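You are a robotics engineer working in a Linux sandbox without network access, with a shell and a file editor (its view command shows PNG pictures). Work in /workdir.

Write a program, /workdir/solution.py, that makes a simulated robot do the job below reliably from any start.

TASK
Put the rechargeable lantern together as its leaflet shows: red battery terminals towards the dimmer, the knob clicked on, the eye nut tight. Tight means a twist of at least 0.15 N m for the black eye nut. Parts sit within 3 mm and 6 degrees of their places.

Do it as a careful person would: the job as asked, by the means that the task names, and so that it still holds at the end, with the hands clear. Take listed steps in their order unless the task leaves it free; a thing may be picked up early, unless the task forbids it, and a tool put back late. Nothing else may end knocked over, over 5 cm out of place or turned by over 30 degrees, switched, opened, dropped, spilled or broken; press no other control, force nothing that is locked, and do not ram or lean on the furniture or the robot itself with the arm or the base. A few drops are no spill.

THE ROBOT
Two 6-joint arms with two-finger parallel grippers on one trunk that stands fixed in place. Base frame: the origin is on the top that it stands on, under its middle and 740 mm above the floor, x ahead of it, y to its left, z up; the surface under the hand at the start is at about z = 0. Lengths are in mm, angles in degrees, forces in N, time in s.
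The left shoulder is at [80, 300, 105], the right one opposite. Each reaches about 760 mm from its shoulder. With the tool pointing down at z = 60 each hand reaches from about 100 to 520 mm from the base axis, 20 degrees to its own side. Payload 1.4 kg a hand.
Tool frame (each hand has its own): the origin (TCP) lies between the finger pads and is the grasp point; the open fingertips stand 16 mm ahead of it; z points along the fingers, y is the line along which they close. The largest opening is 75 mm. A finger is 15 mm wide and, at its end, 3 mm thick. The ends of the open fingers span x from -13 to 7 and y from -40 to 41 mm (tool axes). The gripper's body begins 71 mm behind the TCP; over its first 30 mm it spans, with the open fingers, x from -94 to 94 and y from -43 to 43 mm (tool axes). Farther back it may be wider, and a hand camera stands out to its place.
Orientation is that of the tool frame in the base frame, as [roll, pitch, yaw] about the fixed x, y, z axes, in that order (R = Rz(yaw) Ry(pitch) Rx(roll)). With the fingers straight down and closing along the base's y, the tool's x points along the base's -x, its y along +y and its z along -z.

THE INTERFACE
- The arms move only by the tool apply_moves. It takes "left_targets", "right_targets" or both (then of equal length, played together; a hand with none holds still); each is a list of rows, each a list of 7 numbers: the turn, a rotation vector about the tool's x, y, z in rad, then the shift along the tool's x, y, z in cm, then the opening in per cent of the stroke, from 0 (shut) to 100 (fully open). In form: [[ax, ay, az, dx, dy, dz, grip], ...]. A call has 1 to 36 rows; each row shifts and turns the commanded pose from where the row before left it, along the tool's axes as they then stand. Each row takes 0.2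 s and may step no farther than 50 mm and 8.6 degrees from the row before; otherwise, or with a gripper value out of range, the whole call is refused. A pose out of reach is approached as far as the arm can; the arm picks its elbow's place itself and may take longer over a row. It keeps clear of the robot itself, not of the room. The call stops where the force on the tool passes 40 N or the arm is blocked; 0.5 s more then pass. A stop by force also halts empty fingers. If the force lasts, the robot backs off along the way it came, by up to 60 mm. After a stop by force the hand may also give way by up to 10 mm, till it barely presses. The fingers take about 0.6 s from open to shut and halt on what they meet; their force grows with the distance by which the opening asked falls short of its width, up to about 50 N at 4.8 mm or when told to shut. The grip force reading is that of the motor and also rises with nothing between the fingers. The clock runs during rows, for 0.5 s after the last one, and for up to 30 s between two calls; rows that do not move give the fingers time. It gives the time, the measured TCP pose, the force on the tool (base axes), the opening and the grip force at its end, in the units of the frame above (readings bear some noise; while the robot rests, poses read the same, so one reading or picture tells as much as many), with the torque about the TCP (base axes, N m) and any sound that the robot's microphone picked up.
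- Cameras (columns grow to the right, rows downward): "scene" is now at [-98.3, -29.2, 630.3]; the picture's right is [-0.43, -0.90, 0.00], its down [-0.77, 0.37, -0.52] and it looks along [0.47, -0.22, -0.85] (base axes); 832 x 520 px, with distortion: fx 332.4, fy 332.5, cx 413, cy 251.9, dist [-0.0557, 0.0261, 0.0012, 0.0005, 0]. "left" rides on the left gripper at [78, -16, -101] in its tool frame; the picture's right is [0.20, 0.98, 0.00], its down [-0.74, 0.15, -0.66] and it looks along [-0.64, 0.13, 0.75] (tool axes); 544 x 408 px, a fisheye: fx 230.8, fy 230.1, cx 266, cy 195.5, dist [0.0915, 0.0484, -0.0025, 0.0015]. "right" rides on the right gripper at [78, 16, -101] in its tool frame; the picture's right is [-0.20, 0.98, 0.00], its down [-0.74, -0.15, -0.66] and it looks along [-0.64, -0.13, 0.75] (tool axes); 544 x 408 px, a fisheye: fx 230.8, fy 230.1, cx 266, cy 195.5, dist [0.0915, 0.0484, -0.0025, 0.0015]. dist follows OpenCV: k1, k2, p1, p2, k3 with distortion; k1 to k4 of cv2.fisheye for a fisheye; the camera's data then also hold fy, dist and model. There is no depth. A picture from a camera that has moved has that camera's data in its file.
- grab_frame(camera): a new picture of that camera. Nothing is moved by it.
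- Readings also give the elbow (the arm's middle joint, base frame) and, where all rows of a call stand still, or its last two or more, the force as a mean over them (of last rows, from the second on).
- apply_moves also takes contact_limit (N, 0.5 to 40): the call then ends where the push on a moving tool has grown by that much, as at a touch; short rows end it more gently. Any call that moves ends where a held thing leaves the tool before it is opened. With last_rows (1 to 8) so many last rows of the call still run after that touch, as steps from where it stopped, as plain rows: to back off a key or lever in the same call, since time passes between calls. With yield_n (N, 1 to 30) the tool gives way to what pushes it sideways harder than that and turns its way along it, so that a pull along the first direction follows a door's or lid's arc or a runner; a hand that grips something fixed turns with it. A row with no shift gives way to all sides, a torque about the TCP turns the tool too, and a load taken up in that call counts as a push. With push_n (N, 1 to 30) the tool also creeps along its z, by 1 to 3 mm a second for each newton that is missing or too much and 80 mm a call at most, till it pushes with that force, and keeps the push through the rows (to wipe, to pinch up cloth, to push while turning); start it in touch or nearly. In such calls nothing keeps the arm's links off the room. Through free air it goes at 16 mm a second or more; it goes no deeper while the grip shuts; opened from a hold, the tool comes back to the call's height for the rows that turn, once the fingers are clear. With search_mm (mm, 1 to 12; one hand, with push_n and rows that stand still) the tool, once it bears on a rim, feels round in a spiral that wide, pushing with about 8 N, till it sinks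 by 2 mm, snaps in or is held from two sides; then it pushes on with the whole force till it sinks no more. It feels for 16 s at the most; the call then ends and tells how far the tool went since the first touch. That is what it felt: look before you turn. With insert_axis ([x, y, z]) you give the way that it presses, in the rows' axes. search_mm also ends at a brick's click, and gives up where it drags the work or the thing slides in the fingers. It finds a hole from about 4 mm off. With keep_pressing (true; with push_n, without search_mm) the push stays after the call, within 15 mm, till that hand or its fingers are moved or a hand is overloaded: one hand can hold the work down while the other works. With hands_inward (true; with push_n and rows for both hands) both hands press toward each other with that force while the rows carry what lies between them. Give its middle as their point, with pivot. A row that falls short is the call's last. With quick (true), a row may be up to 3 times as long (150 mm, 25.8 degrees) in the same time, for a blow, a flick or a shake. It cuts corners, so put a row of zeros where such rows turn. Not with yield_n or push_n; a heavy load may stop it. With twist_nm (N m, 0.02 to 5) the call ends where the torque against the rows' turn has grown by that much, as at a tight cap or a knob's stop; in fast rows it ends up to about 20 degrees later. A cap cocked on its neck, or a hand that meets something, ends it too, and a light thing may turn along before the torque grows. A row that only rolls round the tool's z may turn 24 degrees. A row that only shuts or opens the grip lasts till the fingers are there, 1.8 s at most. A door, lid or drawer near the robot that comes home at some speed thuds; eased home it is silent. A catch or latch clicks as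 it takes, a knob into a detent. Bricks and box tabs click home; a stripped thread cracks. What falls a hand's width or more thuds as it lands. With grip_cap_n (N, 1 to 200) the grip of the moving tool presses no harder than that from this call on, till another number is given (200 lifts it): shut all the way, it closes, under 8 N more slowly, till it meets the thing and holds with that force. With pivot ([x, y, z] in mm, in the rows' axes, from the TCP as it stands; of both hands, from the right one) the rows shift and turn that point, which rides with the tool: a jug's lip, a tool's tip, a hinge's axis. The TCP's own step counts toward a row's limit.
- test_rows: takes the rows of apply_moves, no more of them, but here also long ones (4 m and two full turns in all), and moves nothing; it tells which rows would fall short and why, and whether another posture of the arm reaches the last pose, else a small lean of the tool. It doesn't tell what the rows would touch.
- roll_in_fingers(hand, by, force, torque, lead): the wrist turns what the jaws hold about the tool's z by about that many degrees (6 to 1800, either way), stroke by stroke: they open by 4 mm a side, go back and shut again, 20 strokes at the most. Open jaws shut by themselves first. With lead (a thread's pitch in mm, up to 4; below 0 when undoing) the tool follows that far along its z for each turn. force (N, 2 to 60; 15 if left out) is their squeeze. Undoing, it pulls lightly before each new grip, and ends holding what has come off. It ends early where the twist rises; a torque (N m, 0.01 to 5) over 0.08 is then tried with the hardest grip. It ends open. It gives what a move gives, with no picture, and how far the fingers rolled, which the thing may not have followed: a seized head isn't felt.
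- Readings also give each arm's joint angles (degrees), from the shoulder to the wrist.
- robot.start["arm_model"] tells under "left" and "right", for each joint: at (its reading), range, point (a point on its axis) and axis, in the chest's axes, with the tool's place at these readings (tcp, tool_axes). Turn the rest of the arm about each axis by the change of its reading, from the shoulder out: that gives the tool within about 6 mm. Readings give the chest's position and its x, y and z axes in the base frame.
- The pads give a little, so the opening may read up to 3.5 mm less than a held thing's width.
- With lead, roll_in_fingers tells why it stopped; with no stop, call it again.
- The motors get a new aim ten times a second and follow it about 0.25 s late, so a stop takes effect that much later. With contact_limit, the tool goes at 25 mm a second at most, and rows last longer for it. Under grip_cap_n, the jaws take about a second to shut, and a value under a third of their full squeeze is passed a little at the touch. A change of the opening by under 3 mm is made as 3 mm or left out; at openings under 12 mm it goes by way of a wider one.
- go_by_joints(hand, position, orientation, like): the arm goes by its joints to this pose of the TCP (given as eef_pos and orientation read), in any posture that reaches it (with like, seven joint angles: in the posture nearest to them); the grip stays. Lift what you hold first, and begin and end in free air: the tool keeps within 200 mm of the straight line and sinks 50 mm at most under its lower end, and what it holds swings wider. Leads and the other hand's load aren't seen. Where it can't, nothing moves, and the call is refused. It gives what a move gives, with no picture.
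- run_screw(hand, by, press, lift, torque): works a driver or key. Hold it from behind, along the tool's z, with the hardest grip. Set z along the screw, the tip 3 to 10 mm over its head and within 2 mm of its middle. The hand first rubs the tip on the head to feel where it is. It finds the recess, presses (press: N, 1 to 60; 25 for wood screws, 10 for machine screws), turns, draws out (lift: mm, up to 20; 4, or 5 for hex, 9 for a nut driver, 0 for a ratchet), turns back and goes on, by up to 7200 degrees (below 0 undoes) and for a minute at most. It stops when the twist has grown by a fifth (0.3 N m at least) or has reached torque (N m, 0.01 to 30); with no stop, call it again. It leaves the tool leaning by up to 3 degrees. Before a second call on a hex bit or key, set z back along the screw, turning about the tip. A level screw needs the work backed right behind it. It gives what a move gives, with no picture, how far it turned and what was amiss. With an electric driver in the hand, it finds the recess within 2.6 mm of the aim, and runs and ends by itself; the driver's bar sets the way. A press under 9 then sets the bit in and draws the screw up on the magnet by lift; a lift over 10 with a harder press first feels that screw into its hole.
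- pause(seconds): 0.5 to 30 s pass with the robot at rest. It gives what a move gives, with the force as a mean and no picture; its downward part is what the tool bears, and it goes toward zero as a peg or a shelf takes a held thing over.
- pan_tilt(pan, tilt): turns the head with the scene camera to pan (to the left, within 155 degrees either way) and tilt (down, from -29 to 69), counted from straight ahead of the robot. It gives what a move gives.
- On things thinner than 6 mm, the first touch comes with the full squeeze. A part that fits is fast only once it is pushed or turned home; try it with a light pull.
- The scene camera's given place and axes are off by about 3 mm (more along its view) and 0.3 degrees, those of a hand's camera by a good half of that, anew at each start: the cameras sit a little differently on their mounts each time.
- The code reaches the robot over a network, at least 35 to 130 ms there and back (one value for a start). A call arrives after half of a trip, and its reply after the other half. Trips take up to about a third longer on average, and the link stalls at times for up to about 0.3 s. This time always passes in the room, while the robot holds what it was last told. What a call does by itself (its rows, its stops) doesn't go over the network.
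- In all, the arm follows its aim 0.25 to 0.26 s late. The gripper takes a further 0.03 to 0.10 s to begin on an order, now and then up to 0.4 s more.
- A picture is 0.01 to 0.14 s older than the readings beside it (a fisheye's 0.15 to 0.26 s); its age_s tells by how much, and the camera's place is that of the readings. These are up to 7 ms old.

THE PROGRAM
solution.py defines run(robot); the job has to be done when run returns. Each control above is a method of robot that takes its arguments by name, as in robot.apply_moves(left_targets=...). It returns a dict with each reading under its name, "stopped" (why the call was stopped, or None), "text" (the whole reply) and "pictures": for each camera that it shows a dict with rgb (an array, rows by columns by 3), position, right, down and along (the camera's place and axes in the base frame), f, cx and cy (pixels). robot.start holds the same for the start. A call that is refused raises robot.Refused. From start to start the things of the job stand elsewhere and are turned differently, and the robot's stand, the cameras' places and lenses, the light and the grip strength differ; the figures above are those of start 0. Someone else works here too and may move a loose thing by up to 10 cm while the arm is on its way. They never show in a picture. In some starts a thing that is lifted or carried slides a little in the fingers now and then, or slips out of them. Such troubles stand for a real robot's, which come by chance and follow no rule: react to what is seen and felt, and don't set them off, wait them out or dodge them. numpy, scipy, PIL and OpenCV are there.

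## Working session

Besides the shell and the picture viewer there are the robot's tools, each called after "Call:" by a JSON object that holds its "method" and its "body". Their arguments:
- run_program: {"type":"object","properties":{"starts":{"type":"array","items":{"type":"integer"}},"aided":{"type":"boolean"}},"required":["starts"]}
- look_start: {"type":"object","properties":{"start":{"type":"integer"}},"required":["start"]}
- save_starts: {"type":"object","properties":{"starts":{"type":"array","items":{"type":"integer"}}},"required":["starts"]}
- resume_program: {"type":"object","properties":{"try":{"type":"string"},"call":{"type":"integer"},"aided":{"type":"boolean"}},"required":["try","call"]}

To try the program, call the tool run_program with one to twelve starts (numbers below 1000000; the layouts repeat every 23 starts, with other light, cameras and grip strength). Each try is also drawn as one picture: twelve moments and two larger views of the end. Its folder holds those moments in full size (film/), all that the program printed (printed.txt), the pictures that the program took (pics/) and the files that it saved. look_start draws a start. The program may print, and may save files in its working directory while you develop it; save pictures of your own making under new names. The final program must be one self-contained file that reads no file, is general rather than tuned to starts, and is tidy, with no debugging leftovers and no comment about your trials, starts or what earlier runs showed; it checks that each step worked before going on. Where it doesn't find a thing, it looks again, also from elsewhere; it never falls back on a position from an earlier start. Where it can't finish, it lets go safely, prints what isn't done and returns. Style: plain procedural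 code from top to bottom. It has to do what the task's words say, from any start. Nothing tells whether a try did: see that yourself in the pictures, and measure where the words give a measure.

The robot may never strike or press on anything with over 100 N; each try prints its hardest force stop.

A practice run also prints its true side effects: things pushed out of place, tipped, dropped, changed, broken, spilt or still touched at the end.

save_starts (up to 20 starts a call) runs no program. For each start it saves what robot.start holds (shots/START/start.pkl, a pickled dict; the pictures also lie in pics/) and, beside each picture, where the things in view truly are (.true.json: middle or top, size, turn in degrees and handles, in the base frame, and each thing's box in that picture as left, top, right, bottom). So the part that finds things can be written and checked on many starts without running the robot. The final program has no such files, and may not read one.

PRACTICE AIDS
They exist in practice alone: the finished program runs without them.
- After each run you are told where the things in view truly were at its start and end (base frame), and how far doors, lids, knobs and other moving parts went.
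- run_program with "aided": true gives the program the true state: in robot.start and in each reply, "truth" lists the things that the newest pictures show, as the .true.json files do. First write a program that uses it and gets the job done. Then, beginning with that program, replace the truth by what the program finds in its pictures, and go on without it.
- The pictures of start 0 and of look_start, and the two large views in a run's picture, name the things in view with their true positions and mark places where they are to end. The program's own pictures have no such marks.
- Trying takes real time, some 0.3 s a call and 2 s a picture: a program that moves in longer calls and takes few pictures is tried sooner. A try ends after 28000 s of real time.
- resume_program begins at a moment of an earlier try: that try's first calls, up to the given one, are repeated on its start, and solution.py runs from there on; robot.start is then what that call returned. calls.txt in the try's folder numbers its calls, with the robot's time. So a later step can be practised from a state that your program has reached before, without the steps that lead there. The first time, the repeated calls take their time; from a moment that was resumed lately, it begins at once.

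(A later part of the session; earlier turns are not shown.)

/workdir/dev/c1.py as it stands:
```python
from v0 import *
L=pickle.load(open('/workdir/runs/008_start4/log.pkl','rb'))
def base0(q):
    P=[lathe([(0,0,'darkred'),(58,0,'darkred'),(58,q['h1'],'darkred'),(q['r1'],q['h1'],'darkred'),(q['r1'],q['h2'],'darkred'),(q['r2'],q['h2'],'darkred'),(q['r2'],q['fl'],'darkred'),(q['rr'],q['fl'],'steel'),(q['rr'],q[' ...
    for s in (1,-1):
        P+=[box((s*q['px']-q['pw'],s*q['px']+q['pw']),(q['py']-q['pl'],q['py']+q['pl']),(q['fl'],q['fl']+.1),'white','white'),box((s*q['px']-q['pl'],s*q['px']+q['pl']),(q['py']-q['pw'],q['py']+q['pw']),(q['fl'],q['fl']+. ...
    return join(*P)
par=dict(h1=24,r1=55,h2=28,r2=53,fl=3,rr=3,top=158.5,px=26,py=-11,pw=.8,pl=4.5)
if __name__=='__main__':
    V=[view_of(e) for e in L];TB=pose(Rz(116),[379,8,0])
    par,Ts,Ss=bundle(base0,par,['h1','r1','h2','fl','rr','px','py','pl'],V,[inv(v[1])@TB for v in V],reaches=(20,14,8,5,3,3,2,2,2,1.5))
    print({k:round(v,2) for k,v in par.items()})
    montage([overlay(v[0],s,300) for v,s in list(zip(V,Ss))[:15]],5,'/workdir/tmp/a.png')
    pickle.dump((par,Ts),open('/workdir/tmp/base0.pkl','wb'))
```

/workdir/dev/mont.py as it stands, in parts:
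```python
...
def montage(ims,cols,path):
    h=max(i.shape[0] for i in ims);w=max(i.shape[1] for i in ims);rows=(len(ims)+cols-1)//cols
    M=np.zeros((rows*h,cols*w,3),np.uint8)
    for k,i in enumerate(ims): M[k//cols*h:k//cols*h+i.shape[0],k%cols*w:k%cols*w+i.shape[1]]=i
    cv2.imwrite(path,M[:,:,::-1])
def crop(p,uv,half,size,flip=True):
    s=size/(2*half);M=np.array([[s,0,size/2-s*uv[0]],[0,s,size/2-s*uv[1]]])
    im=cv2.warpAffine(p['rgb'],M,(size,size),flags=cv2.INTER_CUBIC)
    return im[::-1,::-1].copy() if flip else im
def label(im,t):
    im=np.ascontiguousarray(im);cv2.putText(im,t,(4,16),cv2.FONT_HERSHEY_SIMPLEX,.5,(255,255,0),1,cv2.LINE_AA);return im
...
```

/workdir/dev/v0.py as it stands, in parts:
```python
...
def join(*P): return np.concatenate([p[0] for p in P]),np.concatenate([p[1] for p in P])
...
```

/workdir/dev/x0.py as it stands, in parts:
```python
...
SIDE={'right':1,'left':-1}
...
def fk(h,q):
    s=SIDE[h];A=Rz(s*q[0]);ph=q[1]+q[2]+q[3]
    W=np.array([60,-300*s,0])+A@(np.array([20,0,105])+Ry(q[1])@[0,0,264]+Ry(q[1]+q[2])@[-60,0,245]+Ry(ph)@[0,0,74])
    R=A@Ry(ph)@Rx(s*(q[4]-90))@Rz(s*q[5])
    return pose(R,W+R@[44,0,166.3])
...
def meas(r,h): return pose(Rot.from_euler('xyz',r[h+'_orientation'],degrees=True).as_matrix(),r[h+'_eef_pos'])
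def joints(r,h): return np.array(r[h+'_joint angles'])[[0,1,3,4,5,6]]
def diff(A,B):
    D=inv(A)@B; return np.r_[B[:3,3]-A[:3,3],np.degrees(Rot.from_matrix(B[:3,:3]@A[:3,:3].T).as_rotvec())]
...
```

View /workdir/start0/pics/000_scene.png

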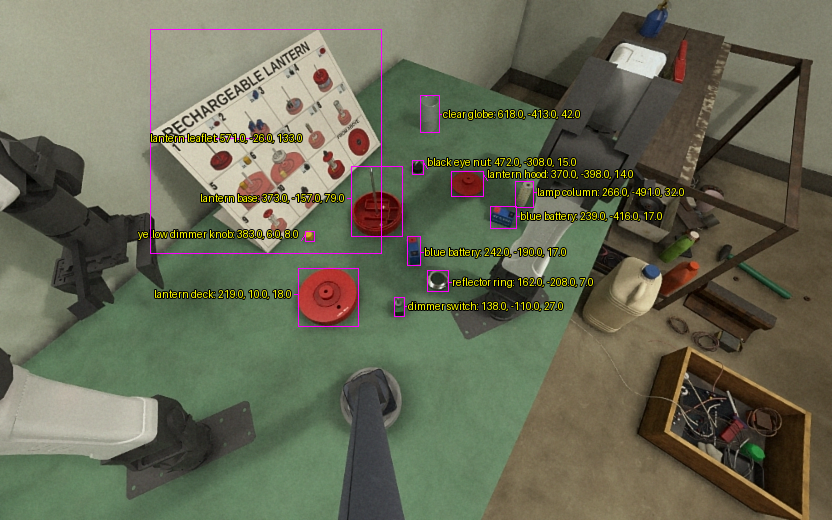

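```bash
cd /workdir; cat dev/c2.py dev/c3.py dev/c4.py; python3 - <<'E'
import json,pickle,numpy as np,glob
for s in range(23):
    things={}
    for f in glob.glob(f'shots/{s}/pics/*.true.json'):
        d=json.load(open(f))
        if s==0 and 'scene' in f: print(json.dumps(d)[:1500])
E
```

```text
from c1 import *
def frame(cx,cy,hx,hy,t,z0,z1):
    def ring(a,b,z): return np.array([[cx-a,cy-b,z],[cx+a,cy-b,z],[cx+a,cy+b,z],[cx-a,cy+b,z]])
    R=[ring(hx+t,hy+t,z0),ring(hx+t,hy+t,z1),ring(hx,hy,z1),ring(hx,hy,z0)]
    F=[[A[i],A[(i+1)%4],B[(i+1)%4],B[i]] for A,B in zip(R,R[1:]) for i in range(4)]
    return np.array(F),np.array([NAMES.index(k) for k in ('darkred','red','darkred') for i in range(4)])
def base1(q):
    P=[lathe([(0,0,'darkred'),(58,0,'darkred'),(58,q['h1'],'darkred'),(q['r1'],q['h1'],'darkred'),(q['r1'],q['h2'],'red'),(q['r2'],q['h2'],'darkred'),(q['r2'],q['fl'],'floor'),(6,q['fl'],'floor'),(6,9,'floor'),(q['rr'],9,'steel'),(q['rr'],q['top']-12,'steel'),(q['rr'],q['top'],'white'),(0,q['top'],'steel')])]
    for s in (1,-1):
        P+=[box((s*q['px']-q['pw'],s*q['px']+q['pw']),(q['py']-q['pl'],q['py']+q['pl']),(q['fl'],q['fl']+.1),'white','white'),box((s*q['px']-q['pl'],s*q['px']+q['pl']),(q['py']-q['pw'],q['py']+q['pw']),(q['fl'],q['fl']+.12),'white','white')]
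        P+=[frame(s*q['bx'],q['by'],q['bw'],q['bl'],q['t'],q['fl'],q['rib'])]
    P+=[frame(0,q['dy'],q['dw'],q['dl'],q['t'],q['fl'],q['rib2'])]
    return join(*P)
par=dict(h1=22,r1=54.5,h2=26,r2=52,fl=3,rr=2.8,top=158.5,px=26,py=-11.3,pw=.8,pl=4.5,bx=26,by=3,bw=12.3,bl=26.3,t=2,rib=12.5,rib2=12.5,dy=-38,dw=16.4,dl=9.2)
if __name__=='__main__':
    V=[view_of(e) for e in L];_,Ts=pickle.load(open('/workdir/tmp/base0.pkl','rb'))
    par,Ts,Ss=bundle(base1,par,[k for k in par if k not in('pw',)],V,Ts,reaches=(3,2,2,2,1.5,1.5,1.5))
    print({k:round(float(v),2) for k,v in par.items()})
    montage([overlay(v[0],s,380) for v,s in list(zip(V,Ss))[:8]],4,'/workdir/tmp/a.png')
    pickle.dump((par,Ts,Ss),open('/workdir/tmp/base1.pkl','wb'))
    TB=pose(Rz(116),[379,8,0])
    for e,v,T,s in zip(L,V,Ts,Ss):
        H=meas(e['read'],'right');Ht=TB@inv(T)@inv(v[1])@H
        print(joints(e['read'],'right').round(),diff(H,Ht).round(1),(ik('right',Ht)-ik('right',H)).round(1),len(s['off']),np.mean(abs(s['off'])<.7).round(2))
from c2 import *
from scipy.optimize import least_squares
par,Ts,Ss=pickle.load(open('/workdir/tmp/base1.pkl','rb'))
V=[view_of(e) for e in L];TB=pose(Rz(116),[379,8,0])
HC=np.mean([inv(meas(e['read'],'right'))@v[1] for e,v in zip(L,V)],0);u,_,vt=np.linalg.svd(HC[:3,:3]);HC[:3,:3]=u@vt;print(HC.round(4).tolist())
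Q=[ik('right',v[1]@inv(HC)) for v in V]
def grav(q):
    def U(q):
        T=fk('right',q);e=264*math.cos(math.radians(q[1]));w=e+(Ry(q[1]+q[2])@[-60,0,245])[2];W=(T@[-44,0,-166.3,1])[2]-105
        return 9.81e-3*(1.3*e/2+1.0*(e+w)/2+.45*w+.4*W+.6*((T@[-35,0,-95,1])[2]-105))
    return np.array([-(U(q+np.eye(6)[i]*.01)-U(q))/np.radians(.01) for i in range(6)])
G=[grav(q) for q in Q]
def res(x,use):
    x=x*use;out=[]
    for q,g,T in zip(Q,G,Ts):
        C=fk('right',q+x[:6]+x[18:24]*g+x[24:30]*np.tanh(g/.03))@twist(x[6:12])@HC
        d=diff(C@T,TB@twist(x[12:18]));out.append(d)
    return np.array(out)
for name,use in (('offsets',[1]*6+[0]*6+[1]*6+[0]*12),('+handeye',[1]*18+[0]*12),('+compl',[1]*24+[0]*6),('+backlash',[1]*30)):
    use=np.array(use);sig=np.r_[[3]*6,[2,2,2,.3,.3,.3],[.4,.4,1,.02,.02,.3],[.5]*6,[.5]*6]
    s=least_squares(lambda x:np.r_[(res(x,use)/[.5,.5,.5,.15,.15,.15]).ravel(),x/sig],np.zeros(30),loss='soft_l1')
    print(name,res(s.x,use).std(0));print(s.x.reshape(5,6))
print(np.array(G).mean(0),np.array(G).std(0))
from v0 import *
HC=np.array([[-0.2035, -0.7385, -0.6428, 77.6789], [0.9791, -0.1535, -0.1336, 15.4701], [-0.0, -0.6566, 0.7543, -100.0083], [0.0, 0.0, 0.0, 1.0]])
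def disc(r,z,k,at=(0,0),n=24): return lathe([(r,z,k),(r,z+.05,k),(0,z+.05,k)],n,at)
def deck(q): return join(lathe([(0,0,'darkred'),(58,0,'darkred'),(58,q['h'],'red'),(q['r1'],q['h'],'darkred'),(q['r1'],q['h1'],'red'),(q['r2'],q['h1'],'darkred'),(q['r2'],q['h'],'red'),(q['rb'],q['h'],'darkred'),(q['rb'],q['top'],'red'),(q['rh'],q['top'],'hole'),(0,q['top'],'red')]),disc(q['rd'],q['h'],'hole',(0,q['dy'])))
def hood(q): return lathe([(0,0,'darkred'),(q['r0'],0,'darkred'),(q['r0'],q['h0'],'darkred'),(q['R'],q['h0'],'darkred'),(q['R'],q['h'],'red'),(q['rb'],q['h1'],'darkred'),(q['rb'],q['top'],'red'),(q['rh'],q['top'],'hole'),(0,q['top'],'red')])
def refl(q): return lathe([(q['ri'],0,'dull'),(q['R'],0,'dull'),(q['R'],q['h'],'chrome'),(q['ri'],q['top'],'dull'),(q['ri'],0,'dull')])
def column(q): return lathe([(0,0,'white'),(q['R'],0,'white'),(q['R'],q['top'],'white'),(q['rh'],q['top'],'grey'),(0,q['top'],'white')])
def globe(q): return lathe([(q['ri'],0,'glass'),(q['R'],0,'glass'),(q['R'],q['top'],'rim'),(q['ri'],q['top'],'glass'),(q['ri'],0,'glass')])
def nut(q): return lathe([(0,0,'black'),(q['R'],0,'black'),(q['R'],q['h'],'black'),(0,q['h'],'black')])
def knob(q): return lathe([(0,0,'ochre'),(q['R'],0,'ochre'),(q['R'],q['h'],'yellow'),(0,q['h'],'black')])
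def batt(q): return join(box((-q['w'],q['w']),(-q['l'],q['l']),(0,q['h']),'darkblue','blue'),*[box((-q['pw'],q['pw']),(s*q['py']-q['pl'],s*q['py']+q['pl']),(q['h'],q['h']+.3),k,k) for s,k in((-1,'bright'),(1,'black'))])
def dimm(q): return join(box((-q['l'],q['l']),(-q['w'],q['w']),(0,q['h']),'black','green'),lathe([(q['rc'],q['h'],'steel'),(q['rc'],q['hc'],'steel'),(q['rs'],q['hc'],'steel'),(q['rs'],q['top'],'steel'),(0,q['top'],'steel')],24))
P={'lantern deck':(deck,dict(h=23,r1=27.5,r2=26,h1=26,rb=14,top=35,rh=3.5,rd=4,dy=-38)),'lantern hood':(hood,dict(r0=22,h0=4,R=40,h=6,rb=14,h1=17,top=27,rh=3.5)),
'reflector ring':(refl,dict(ri=15,R=22,h=7,top=13)),'lamp column':(column,dict(R=11,top=64,rh=3.5)),'clear globe':(globe,dict(R=25,ri=23,top=84)),'black eye nut':(nut,dict(R=14,h=16)),
'yellow dimmer knob':(knob,dict(R=8.5,h=15)),'blue battery':(batt,dict(w=11,l=25,h=33.5,pw=8,pl=7,py=16)),'dimmer switch':(dimm,dict(l=15,w=8,h=26,rc=6.5,hc=33,rs=2.7,top=54))}
if __name__=='__main__':
  E=[e for r in ('006','007','008') for e in pickle.load(open(f'/workdir/runs/{r}_start4/log.pkl','rb'))]
  tr=__import__('json').load(open('/workdir/shots/4/pics/000_scene.true.json'))['things']
  ims=[]
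  for name,(make,par) in P.items():
    V=[];Ts=[];M=make(par);Lk=links(M[0])
    for e in E:
      if e['cam']=='scene' or (e['cam']=='left' and (name not in('lantern deck','dimmer switch') or e['tag'] not in('lantern deck',))):continue
      for t in e['truth']:
        if t['name']!=name:continue
        v=view_of(e)
        if e['cam']=='right': C=fk('right',ik('right',v[1]@inv(HC))+[1.23,0.02,-0.24,-0.68,2.15,-0.81])@twist(np.array([-2.04,0.13,-1.56,0.1,0.12,-0.01]))@HC;C[2,3]-=4.2
        else: C=v[1]
        T=inv(C)@truthT(t);d=np.linalg.norm(T[:3,3])
        if d<400 and T[2,3]>.3*d:
            try: n=len(samples(v[0],M,Lk,T,v[2])['uv']);n0=len(samples(dict(v[0],rgb=np.zeros((2000,2000)),cx=1000,cy=1000),M,Lk,T,[])['uv'])
            except Exception: continue
            if n>.7*n0: V.append(v);Ts.append(T)
    o=np.argsort([np.linalg.norm(T[:3,3]) for T in Ts])[:14];V=[V[i] for i in o];Ts=[Ts[i] for i in o]
    sig=(3,3,2,.5,.5,1) if name not in('lantern deck','dimmer switch') else (8,8,5,2,2,2)
    par,Ts,Ss=bundle(make,par,list(par),V,Ts,reaches=(16,10,6,4,3,3,2,2,2,1.5),sig=sig,psig=1.5)
    print(name,len(V),{k:round(float(v),1) for k,v in par.items()})
    ims+=[overlay(v[0],s,250) for v,s in list(zip(V,Ss))[:4]]
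  montage(ims,8,'/workdir/tmp/a.png')
{"time_s": 0.0, "things": [{"name": "lantern base", "centre": [373.0, -157.0, 79.0], "size": [116.0, 116.0, 158.0], "yaw": -28.0, "tilt": 0, "foot_top_z": [0.0, 159.0], "box": [351, 166, 402, 236]}, {"name": "blue battery", "centre": [239.0, -416.0, 17.0], "size": [22.0, 50.0, 34.0], "yaw": 130.0, "tilt": 0, "foot_top_z": [0.0, 35.0], "box": [490, 206, 516, 228]}, {"name": "blue battery", "centre": [242.0, -190.0, 17.0], "size": [22.0, 50.0, 34.0], "yaw": 73.0, "tilt": 0, "foot_top_z": [0.0, 35.0], "box": [407, 236, 420, 265]}, {"name": "dimmer switch", "centre": [138.0, -110.0, 27.0], "size": [30.0, 16.0, 54.0], "yaw": -20.0, "tilt": 0, "foot_top_z": [0.0, 54.0], "box": [394, 297, 404, 316]}, {"name": "lantern deck", "centre": [219.0, 10.0, 18.0], "size": [116.0, 116.0, 35.0], "yaw": -71.0, "tilt": 0, "foot_top_z": [0.0, 35.0], "box": [298, 268, 358, 326]}, {"name": "reflector ring", "centre": [162.0, -208.0, 7.0], "size": [44.0, 44.0, 13.0], "yaw": 53.0, "tilt": 0, "foot_top_z": [0.0, 13.0], "box": [427, 270, 448, 291]}, {"name": "lamp column", "centre": [266.0, -491.0, 32.0], "size": [24.0, 23.0, 64.0], "yaw": -122.0, "tilt": 0, "foot_top_z": [0.0, 64.0], "box": [515, 181, 533, 207]}, {"name": "clear globe", "centre": [618.0, -413.0, 42.0], "size": [50.0, 50.0, 84.0], "yaw": 112.0, "tilt": 0, "foot_top_z": [0.0, 84.0], "box": [420, 95, 439, 132]}, {"name": "lantern hood", "centre": [370.0, -398.0, 14.0], "size": [80.0, 80.0, 27.0], "yaw": -164.0, "tilt": 0, "foot_top_z": [
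```

```bash
cd /workdir; ls tmp | head -100; ls runs/009_start4 runs/009_start4/*/ | head -50; cat runs/009_start4/printed.txt | tail -30
```

```text
a.png
b.png
base0.pkl
base1.pkl
c.png
runs/009_start4:
calls.txt
d.pkl
film
film.png
pics
printed.txt
solution.py

runs/009_start4/film/:
00_0s.png
01_18s.png
02_30s.png
03_48s.png
04_59s.png
05_77s.png
06_90s.png
07_107s.png
08_119s.png
09_140s.png
10_157s.png
11_180s.png

runs/009_start4/pics/:
000_left.json
000_left.png
000_right.json
000_right.png
000_scene.json
000_scene.png
!! stopped in row 3 (right hand): the force on the tool passed its limit at 44 N (the readings are from after the stop); the commanded pose is now the measured one
time: 112.4
left_eef_pos: [396.4, 294.4, 120.5]
left_orientation: [-179.4, -0.5, 179.9]
left_ft_force: [0.1, -0.2, 0.7]
left_torque: [-0.01, 0.02, -0.02]
left_finger_gap: 74.9
left_grasp_force: 0.1
left_joint angles: [0.6, 24.8, 0.0, 75.4, 80.3, 89.4, 0.5]
left_elbow: [191.0, 299.2, 345.1]
right_eef_pos: [281.4, -218.6, 14.4]
right_orientation: [-179.9, 25.9, -159.8]
right_ft_force: [-2.4, -0.6, 3.8]
right_torque: [0.03, 0.05, 0.02]
right_finger_gap: 6.4
right_grasp_force: 0.1
right_joint angles: [20.3, -17.1, 0.0, 146.1, 25.1, 90.2, 0.1]
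right_elbow: [6.2, -319.9, 357.0]
right joints allow a turn about the tool's z of: [130.0, -130.0]
chest position: [-0.0, -0.0, 105.2]
chest axes: [[1.0, 0.0001, 0.0001], [-0.0001, 1.0, 0.0], [-0.0001, 0.0, 1.0]]
head pan, tilt: [-12.9, 54.6]
stops so far: 1, the hardest at 44 N
stopped in row 3 (right hand): the force on the tool passed its limit at 44 N (the readings are from after the stop); the commanded pose is now the measured one
```

```bash
cd /workdir; python3 - <<'E'
import json,pickle,numpy as np,glob
short={'lantern base':'base','blue battery':'bat','dimmer switch':'dim','lantern deck':'deck','reflector ring':'refl','lamp column':'col','clear globe':'glo','lantern hood':'hood','black eye nut':'nut','yellow dimmer knob':'knob','lantern leaflet':'leaf'}
for s in range(23):
    things={}
    for f in glob.glob(f'shots/{s}/pics/*.true.json'):
        for t in json.load(open(f))['things']:
            things[(t['name'],tuple(t['centre']))]=t
    st=pickle.load(open(f'shots/{s}/start.pkl','rb'))
    out=[]
    for (n,c),t in sorted(things.items(),key=lambda x:list(short).index(x[0][0]) if x[0][0] in short else 99):
        if n not in short: continue
        out.append(f"{short[n]}({c[0]:.0f},{c[1]:.0f}"+(f",{t['yaw']:.0f}" if short[n] in('base','leaf','deck') else '')+')')
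    print(s,' '.join(out))
E
ls pics; python3 -c "
import pickle
s=pickle.load(open('/workdir/shots/0/start.pkl','rb'));print(s.keys());print(s['text'])"
```

```text
0 base(373,-157,-28) bat(239,-416) bat(242,-190) dim(138,-110) deck(219,10,-71) refl(162,-208) col(266,-491) glo(618,-413) hood(370,-398) nut(472,-308) knob(383,6) leaf(571,-26,-59)
1 base(329,-145,-38) bat(185,-75) bat(227,-248) dim(353,90) deck(266,37,-48) refl(437,-316) col(607,-482) glo(495,-215) hood(587,-382) nut(475,-372) knob(87,74) leaf(613,-40,-52)
2 base(381,-195,-139) bat(486,-279) bat(490,-94) dim(192,-137) deck(280,182,-22) refl(409,-317) col(395,-484) glo(572,-146) hood(720,-334) nut(314,-362) knob(127,51) leaf(663,-7,-48)
3 base(390,-203,-109) bat(306,88) bat(249,-273) dim(181,-210) deck(270,-60,-59) refl(578,-339) col(356,-505) glo(519,-444) hood(422,-382) nut(250,-364) knob(74,-48) leaf(610,-109,-60)
4 base(379,8,116) bat(521,68) bat(204,-80) dim(460,152) deck(317,233,10) refl(494,-194) col(514,-383) glo(430,-122) hood(367,-311) nut(639,-281) knob(265,105) leaf(673,-3,-80)
5 base(330,-45,57) bat(-71,125) bat(289,-152) dim(148,156) deck(158,-15,-21) refl(464,-67) col(391,-125) glo(505,-217) hood(245,-245) nut(370,-414) knob(0,108) leaf(458,133,-51)
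6 base(327,-456,155) bat(199,-185) bat(133,-96) dim(438,-414) deck(298,-24,86) refl(210,-619) col(285,-700) glo(537,-626) hood(143,-413) nut(449,-664) knob(355,-315)
7 base(428,-73,-86) bat(423,208) bat(274,182) dim(438,448) deck(416,335,114) refl(443,78) col(232,-153) glo(311,-167) hood(134,177) nut(141,-61) leaf(619,135,-90)
8 base(269,-378,165) bat(159,-311) bat(225,-44) dim(365,1) deck(315,-197,159) refl(406,-379) col(431,-655) glo(319,-750) hood(302,-641) nut(172,-576) knob(150,-239) leaf(553,-330,-86)
9 base(404,-128,-108) bat(84,-151) bat(268,-279) dim(332,147) deck(210,-14,-69) refl(202,-231) col(543,-254) glo(601,-438) hood(478,-326) nut(328,-259) knob(126,-68) leaf(610,-23,-47)
10 base(189,-180,17) bat(45,160) bat(251,-33) dim(80,-129) deck(126,57,-122) refl(428,-103) col(493,-417) glo(466,-296) hood(287,-292) nut(441,-374) knob(142,240) leaf(469,102,-45)
11 base(381,-149,-54) bat(476,-279) bat(233,-26) dim(244,-199) deck(325,35,-116) refl(588,-184) col(409,-291) glo(656,-350) hood(718,-261) nut(524,-235) knob(204,55) leaf(575,67,-39)
12 base(250,-228,128) bat(416,-359) bat(285,-24) dim(388,40) deck(409,-114,-177) refl(563,-335) col(395,-418) glo(487,-475) hood(508,-225) nut(322,-355) knob(283,46) leaf(576,5,-61)
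13 base(308,-117,-50) bat(509,-160) bat(80,-137) dim(350,17) deck(182,12,61) refl(424,-368) col(387,-42) glo(370,-259) hood(614,-300) nut(500,-310) knob(187,181) leaf(534,71,-50)
14 base(189,-111,130) bat(405,-238) bat(241,-244) dim(378,-37) deck(196,74,39) refl(453,-375) col(595,-363) glo(491,-217) hood(345,-160) nut(540,-302) knob(331,86) leaf(576,66,-53)
15 base(277,8,33) bat(344,-91) bat(242,123) dim(149,-72) deck(156,-205,-32) refl(396,-391) col(500,-232) glo(426,-255) hood(447,-510) nut(480,-301) knob(379,-60) leaf(514,70,-51)
16 base(364,-42,23) bat(514,24) bat(235,-64) dim(214,-8) deck(394,336,84) refl(535,-138) col(532,-224) glo(489,-357) hood(202,-325) nut(357,-294) knob(414,133) leaf(663,11,-80)
17 base(422,-151,-51) bat(293,-319) bat(410,-320) dim(295,-211) deck(286,-37,7) refl(192,-196) col(579,-329) glo(394,-421) hood(559,-246) nut(476,-418) knob(291,-268) leaf(640,-37,-57)
18 base(452,-258,124) bat(448,-88) bat(526,-104) dim(272,-16) deck(343,-113,-151) refl(218,43) col(327,-290) glo(519,-402) hood(332,-419) nut(588,-242) knob(126,62) leaf(611,30,-59)
19 base(231,-74,91) bat(498,130) bat(368,632) dim(415,562) deck(318,426,-71) refl(227,247) col(380,279) glo(470,-89) hood(202,140) nut(406,217) knob(264,302)
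20 base(554,-247,-75) bat(233,-247) bat(154,138) dim(146,-160) deck(307,-91,129) refl(506,-97) col(332,-255) glo(445,-445) hood(615,-416) nut(433,-107) knob(338,74) leaf(589,68,-48)
21 base(301,-168,26) bat(475,-160) bat(343,5) dim(147,-166) deck(160,57,114) refl(223,-325) col(399,-359) glo(375,-436) hood(489,-304) nut(396,-120) knob(223,152) leaf(540,-3,-56)
22 base(381,-125,-141) bat(218,-205) bat(239,-71) dim(251,133) deck(324,20,39) refl(595,-380) col(526,-450) glo(518,-333) hood(224,-307) nut(334,-297) knob(262,-176) leaf(573,5,-57)
dict_keys(['stopped', 'text', 'time', 'left_eef_pos', 'left_orientation', 'left_ft_force', 'left_torque', 'left_finger_gap', 'left_grasp_force', 'left_joint angles', 'left_elbow', 'right_eef_pos', 'right_orientation', 'right_ft_force', 'right_torque', 'right_finger_gap', 'right_grasp_force', 'right_joint angles', 'right_elbow', 'chest position', 'chest axes', 'head pan, tilt', 'pictures', 'arm_model'])
time: 0.0
left_eef_pos: [304.1, 297.0, 134.3]
left_orientation: [180.0, -0.4, -179.8]
left_ft_force: [0.3, -0.4, -0.7]
left_torque: [-0.04, 0.0, -0.01]
left_finger_gap: 75.0
left_grasp_force: 0.1
left_joint angles: [0.6, 3.8, 0.0, 98.6, 78.0, 90.0, 0.7]
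left_elbow: [98.1, 299.9, 368.0]
right_eef_pos: [161.1, -541.1, 123.9]
right_orientation: [-179.5, -0.2, 179.9]
right_ft_force: [-1.2, -0.2, -0.1]
right_torque: [0.02, 0.0, 0.02]
right_finger_gap: 75.0
right_grasp_force: 0.1
right_joint angles: [-58.7, 1.8, 0.0, 103.1, 74.9, 90.4, -58.6]
right_elbow: [74.9, -323.9, 369.0]
chest position: [-0.0, -0.1, 105.0]
chest axes: [[1.0, 0.0, 0.0], [0.0, 1.0, 0.0], [0.0, 0.0, 1.0]]
head pan, tilt: [-25.4, 58.6]
```

```bash
cd /workdir/dev; python3 c3.py; cat > /tmp/m1.py <<'E'
import sys; sys.path.insert(0,'/workdir/dev')
from c4 import *
E=[e for r in ('006','007','008') for e in pickle.load(open(f'/workdir/runs/{r}_start4/log.pkl','rb'))]
ims=[]
for name in ['lantern base']+list(P):
    c=[]
    for e in E:
        if e['cam']=='scene':continue
        for t in e['truth']:
            if t['name']==name and 'box' in t:
                b=t['box'];
                if min(b[:2])>2 and b[2]<541 and b[3]<405: c.append((np.linalg.norm(np.array(t['centre'])-e['pic']['position']),len(c),e,b))
    c.sort()
    for d,_,e,b in c[:2]:
        ims.append(label(crop(e['pic'],[(b[0]+b[2])/2,(b[1]+b[3])/2],max(b[2]-b[0],b[3]-b[1])/2+8,300),f'{name} {d:.0f}'))
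montage(ims,5,'/workdir/tmp/a.png')
E
python3 /tmp/m1.py
```

```text
[[-0.2035, -0.7385, -0.6428, 77.6789], [0.9791, -0.1535, -0.1336, 15.4701], [-0.0, -0.6566, 0.7543, -100.0083], [0.0, 0.0, 0.0, 1.0]]
offsets [1.05 0.95 0.73 0.2  0.32 0.15]
[[ 1.13  0.74 -0.5  -1.09  2.22 -0.87]
 [-0.   -0.    0.    0.    0.    0.  ]
 [ 0.07 -4.06  1.12  0.01 -0.13  0.39]
 [ 0.    0.    0.    0.    0.    0.  ]
 [ 0.    0.    0.    0.    0.    0.  ]]
+handeye [0.56 0.67 0.42 0.17 0.31 0.15]
[[ 1.23  0.02 -0.24 -0.68  2.15 -0.81]
 [-2.04  0.13 -1.56  0.1   0.12 -0.01]
 [ 0.05 -0.82  5.3   0.   -0.23  0.46]
 [ 0.    0.    0.    0.    0.    0.  ]
 [ 0.    0.    0.    0.    0.    0.  ]]
+compl [0.54 0.63 0.36 0.16 0.29 0.14]
[[ 1.23 -0.38 -0.   -1.    2.13 -0.76]
 [-2.12  0.16 -0.07  0.13  0.16 -0.01]
 [ 0.04 -0.59  3.04  0.01 -0.25  0.43]
 [-0.    0.04  0.02  0.47  0.48 -0.03]
 [ 0.    0.    0.    0.    0.    0.  ]]
+backlash [0.53 0.6  0.37 0.15 0.29 0.15]
[[ 1.26 -0.42  0.07 -1.05  2.16 -0.77]
 [-2.11  0.18  0.01  0.14  0.17 -0.01]
 [ 0.03 -0.43  2.8   0.02 -0.21  0.46]
 [-0.    0.04  0.02  0.32  0.06 -0.  ]
 [-0.   -0.01  0.    0.09  0.11 -0.01]]
[0.   6.75 5.06 0.28 0.01 0.  ] [0.   1.34 0.23 0.23 0.18 0.02]Traceback (most recent call last):
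  File "/tmp/m1.py", line 16, in <module>
    montage(ims,5,'/workdir/tmp/a.png')
    ~~~~~~~^^^^^^^^^^^^^^^^^^^^^^^^^^^^
  File "/workdir/dev/mont.py", line 5, in montage
    h=max(i.shape[0] for i in ims);w=max(i.shape[1] for i in ims);rows=(len(ims)+cols-1)//cols
ValueError: max() iterable argument is empty
```

View /workdir/tmp/a.png

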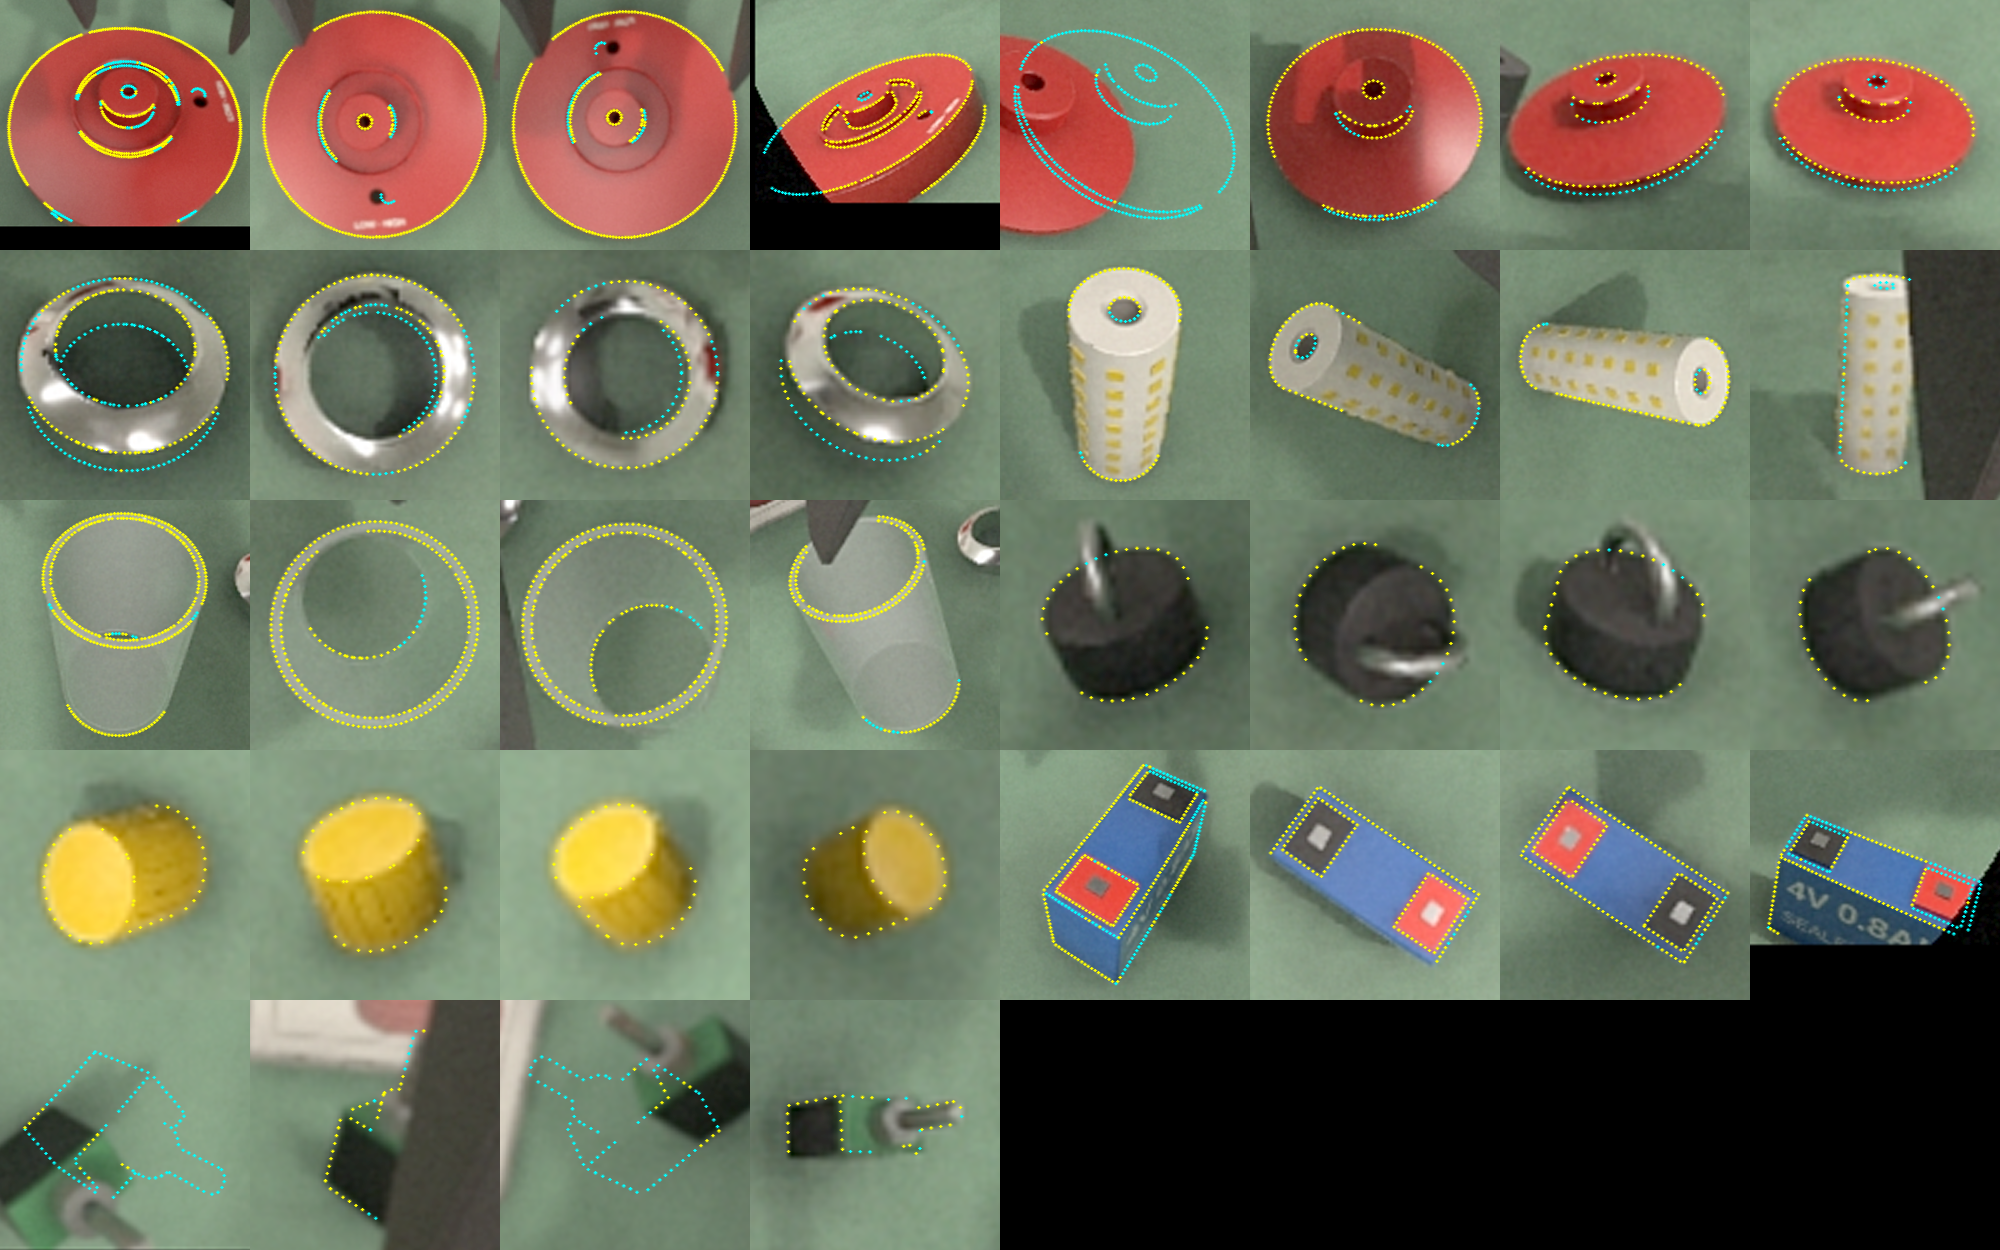

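```bash
cd /workdir; df -h . | tail -1; du -sh runs/*; ls runs/008_start4/pics | head -12; head -20 runs/008_start4/calls.txt; cd dev; python3 - <<'E'
from x0 import *
for s in range(23):
    st=pickle.load(open(f'/workdir/shots/{s}/start.pkl','rb'))
    print(s,*[(np.abs(diff(fk(h,joints(st,h)),meas(st,h))).max().round(1),joints(st,h).round().astype(int).tolist()) for h in SIDE],st['head pan, tilt'],round(st['pictures']['scene']['f']))
print([j['range'] for j in st['arm_model']['right']['joints']] if 'joints' in st['arm_model']['right'] else st['arm_model']['right'])
E
```

```text
/dev/vda        252G  1.6G   80G   2% /
1.2M	runs/003_start4
5.8M	runs/004_start4
5.8M	runs/005_start4
27M	runs/006_start4
15M	runs/007_start4
39M	runs/008_start4
6.4M	runs/009_start2
6.2M	runs/009_start4
000_left.json
000_left.png
000_right.json
000_right.png
000_scene.json
000_scene.png
008_right.json
008_right.png
013_right.json
013_right.png
018_right.json
018_right.png
1 2.4 s apply_moves
2 4.4 s apply_moves
3 6.0 s apply_moves
4 9.1 s apply_moves
5 11.1 s apply_moves
6 11.2 s grab_frame
7 12.8 s apply_moves
8 16.0 s apply_moves
9 18.0 s apply_moves
10 18.1 s grab_frame
11 19.8 s apply_moves
12 21.6 s apply_moves
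13 25.1 s apply_moves
14 25.2 s grab_frame
15 28.2 s apply_moves
16 32.8 s apply_moves
17 35.6 s apply_moves
18 35.8 s grab_frame
19 38.2 s apply_moves
20 42.2 s apply_moves
0 (np.float64(0.2), [-59, 2, 103, 75, 90, -59]) (np.float64(0.1), [1, 4, 99, 78, 90, 1]) [-25.4, 58.6] 332
1 (np.float64(0.3), [0, 26, 74, 82, 90, 0]) (np.float64(0.1), [12, 25, 73, 83, 90, 12]) [-26.3, 56.0] 387
2 (np.float64(0.2), [0, 26, 74, 82, 90, 1]) (np.float64(0.3), [0, 25, 75, 80, 90, 1]) [-8.2, 56.5] 414
3 (np.float64(0.4), [-59, 2, 103, 75, 90, -59]) (np.float64(0.3), [12, 25, 67, 88, 90, 12]) [-20.7, 60.2] 383
4 (np.float64(0.3), [0, 26, 74, 82, 90, 1]) (np.float64(0.1), [0, 25, 75, 80, 89, 0]) [-12.9, 54.6] 459
5 (np.float64(0.2), [0, 25, 69, 87, 90, 1]) (np.float64(0.4), [1, -21, 112, 61, 90, 1]) [-12.6, 65.1] 399
6 (np.float64(0.2), [-79, 1, 103, 76, 90, -78]) (np.float64(0.3), [1, 25, 78, 78, 90, 0]) [-32.0, 55.0] 378
7 (np.float64(0.3), [0, 26, 74, 82, 90, 1]) (np.float64(0.4), [0, 25, 75, 80, 90, 1]) [13.2, 49.5] 338
8 (np.float64(0.2), [0, 25, 74, 82, 90, 1]) (np.float64(0.2), [0, 25, 76, 79, 90, 0]) [-31.7, 56.4] 441
9 (np.float64(0.3), [0, 26, 74, 82, 90, 1]) (np.float64(0.3), [12, 24, 75, 80, 90, 12]) [-22.8, 54.1] 414
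10 (np.float64(0.2), [0, 25, 72, 84, 90, 0]) (np.float64(0.2), [1, -21, 112, 61, 90, 1]) [-2.6, 61.9] 450
11 (np.float64(0.3), [0, 26, 74, 82, 90, 1]) (np.float64(0.1), [1, 4, 100, 76, 90, 1]) [-16.8, 45.9] 355
12 (np.float64(0.2), [1, 4, 100, 76, 90, 1]) (np.float64(0.1), [1, 4, 101, 76, 90, 1]) [-8.9, 57.9] 412
13 (np.float64(0.5), [0, 26, 74, 82, 90, 0]) (np.float64(0.3), [1, 4, 101, 76, 90, 1]) [-2.9, 53.9] 405
14 (np.float64(0.3), [0, 26, 72, 83, 90, 1]) (np.float64(0.2), [0, 4, 100, 76, 90, 1]) [-5.0, 56.7] 444
15 (np.float64(0.3), [0, 25, 74, 82, 90, 1]) (np.float64(0.3), [11, 4, 98, 78, 90, 11]) [-11.6, 59.1] 387
16 (np.float64(0.1), [0, 26, 74, 82, 90, 1]) (np.float64(0.3), [1, 25, 76, 81, 90, 1]) [-5.9, 62.7] 348
17 (np.float64(0.2), [-58, 2, 103, 75, 90, -58]) (np.float64(0.3), [0, 25, 75, 81, 90, 0]) [-19.4, 50.9] 366
18 (np.float64(0.2), [-59, 2, 103, 75, 90, -59]) (np.float64(0.2), [1, 25, 77, 78, 90, 0]) [-17.2, 55.7] 408
19 (np.float64(0.3), [0, 26, 74, 82, 90, 1]) (np.float64(0.3), [-59, 2, 102, 76, 90, -58]) [27.0, 62.1] 426
20 (np.float64(0.4), [0, 26, 74, 82, 90, 0]) (np.float64(0.2), [1, 4, 102, 75, 90, 1]) [-14.6, 51.9] 422
21 (np.float64(0.2), [0, 25, 74, 82, 90, 1]) (np.float64(0.4), [1, 4, 101, 75, 90, 1]) [-26.5, 54.1] 354
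22 (np.float64(0.3), [-59, 2, 103, 75, 91, -59]) (np.float64(0.4), [1, 4, 99, 78, 90, 1]) [-22.5, 55.5] 408
{'at': [-58.61, 1.57, 0.0, 103.27, 75.23, 90.63, -58.62], 'range': [[-148.0, 173.0], [-88.0, 118.0], [0.0, 0.0], [2.0, 175.0], [-88.0, 88.0], [2.0, 178.0], [-118.0, 118.0]], 'point': [[60.0, -300.0, -40.9], [70.4, -317.1, 0.0], [70.4, -317.1, 0.0], [74.2, -323.2, 263.9], [205.6, -538.5, 259.2], [226.1, -572.2, 185.1], [205.1, -538.6, 149.9]], 'axis': [[0.0, 0.0, 1.0], [0.8537, 0.5208, 0.0], [0.0, 0.0, 0.0], [0.8537, 0.5208, 0.0], [0.8537, 0.5208, 0.0], [-0.5208, 0.8537, 0.0012], [-0.01, -0.0046, -0.9999]], 'slides': [False, False, False, False, False, False, False], 'tcp': [159.8, -539.2, 19.3], 'tool_axes': [[-1.0, -0.0001, 0.01], [-0.0001, 1.0, -0.0046], [-0.01, -0.0046, -0.9999]]}
```

```bash
cd /workdir/dev; python3 - <<'E'
from mont import *
ims=[label(cv2.resize(cv2.imread(f'/workdir/shots/{s}/pics/000_scene.png')[:,:,::-1],(624,390),interpolation=cv2.INTER_AREA),str(s)) for s in (2,5,6,7,8,10,16,19,20)]
montage(ims,3,'/workdir/tmp/a.png')
E=pickle.load(open('/workdir/runs/007_start4/log.pkl','rb'))
print([(e['tag'],e['cam']) for e in E])
E
```

```text
[('leaflet', 'right'), ('grip', 'left'), ('grip', 'left'), ('grip', 'left'), ('grip', 'left'), ('grip', 'left'), ('shut', 'right'), ('s', 'scene'), ('half', 'right')]
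```

View /workdir/tmp/a.png

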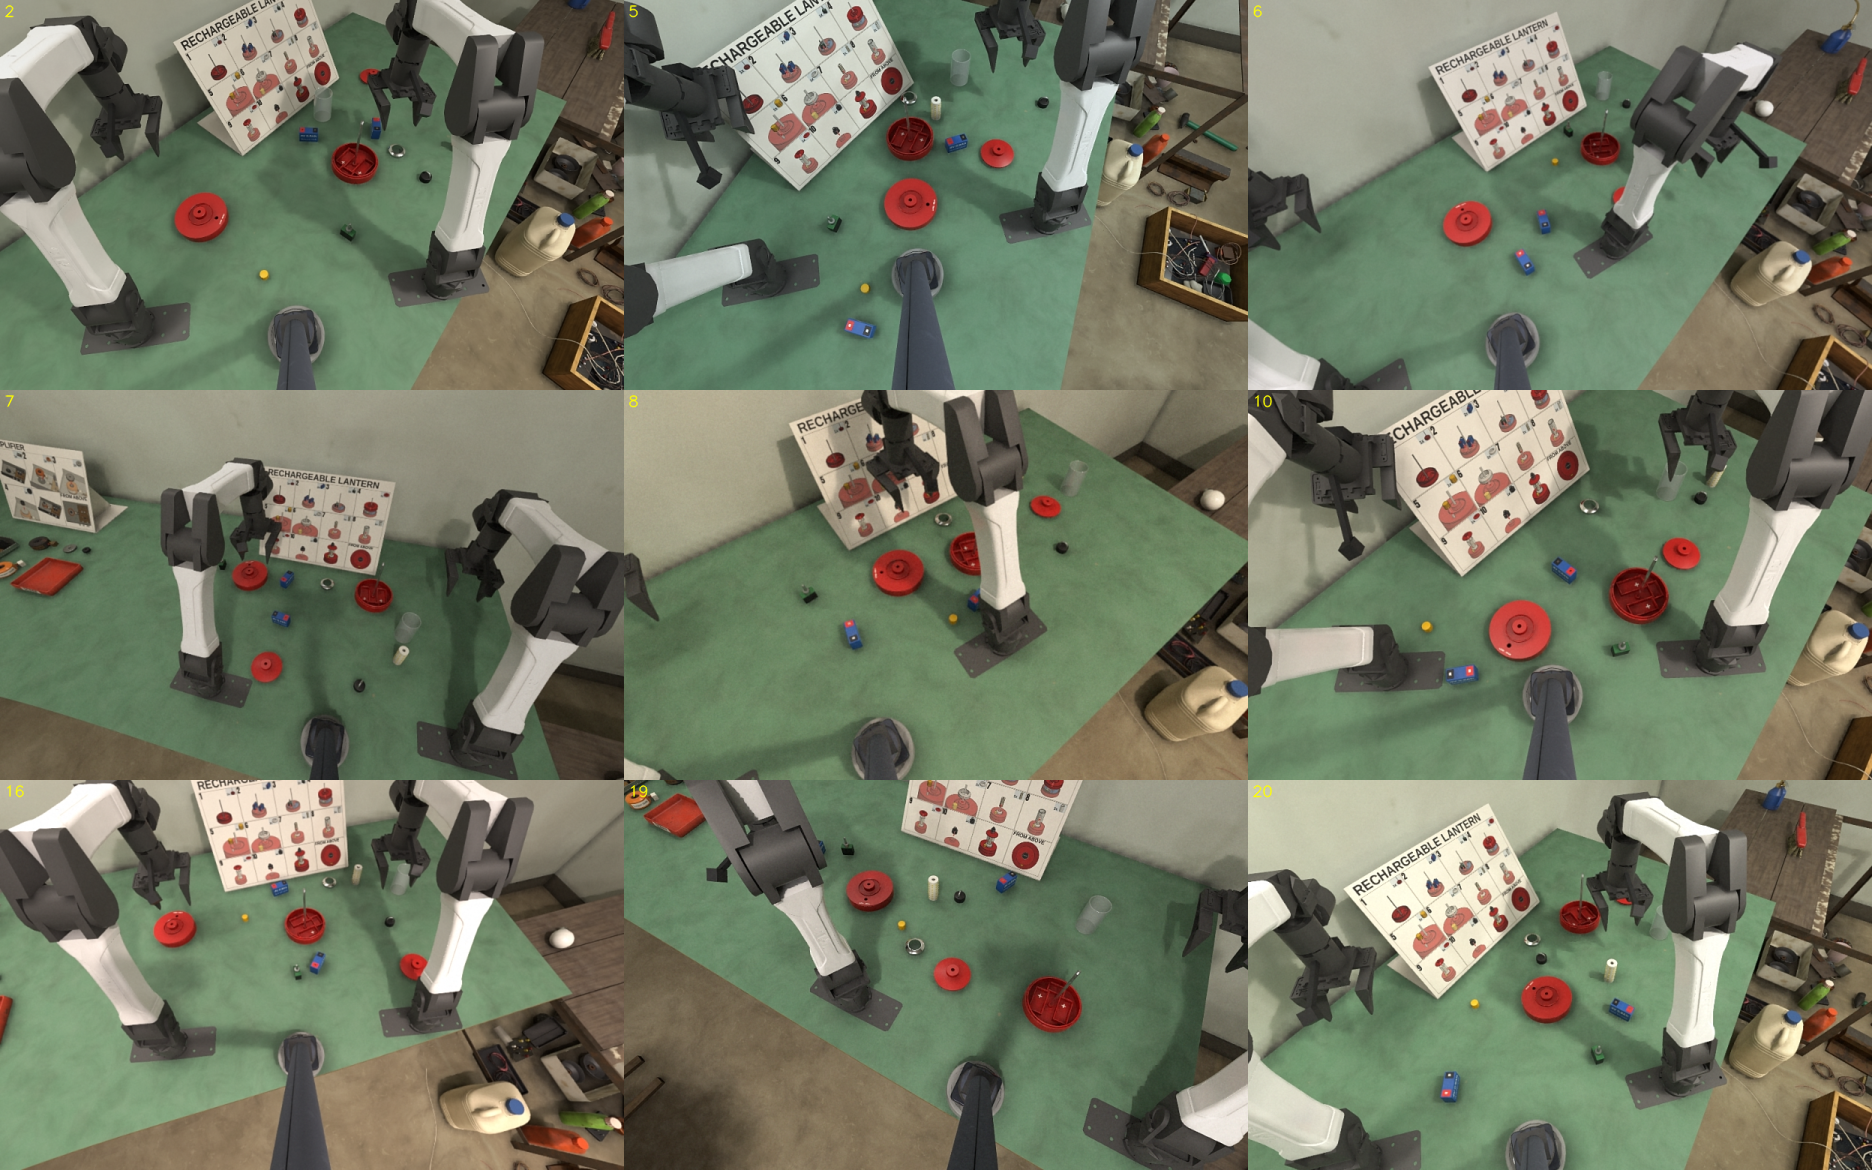

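```bash
cd /workdir; cat > solution.py <<'E'
import pickle
def run(robot):
    out=[]
    for pan in (-100,-50,0,50,100):
        r=robot.pan_tilt(pan=pan,tilt=56)
        g=robot.grab_frame(camera='scene')
        out.append(dict(read={k:v for k,v in r.items() if k not in('pictures','truth')},pic=dict(g['pictures']['scene']),truth=g.get('truth')))
    pickle.dump(out,open('sweep.pkl','wb'))
E
```

```text
(no output)
```

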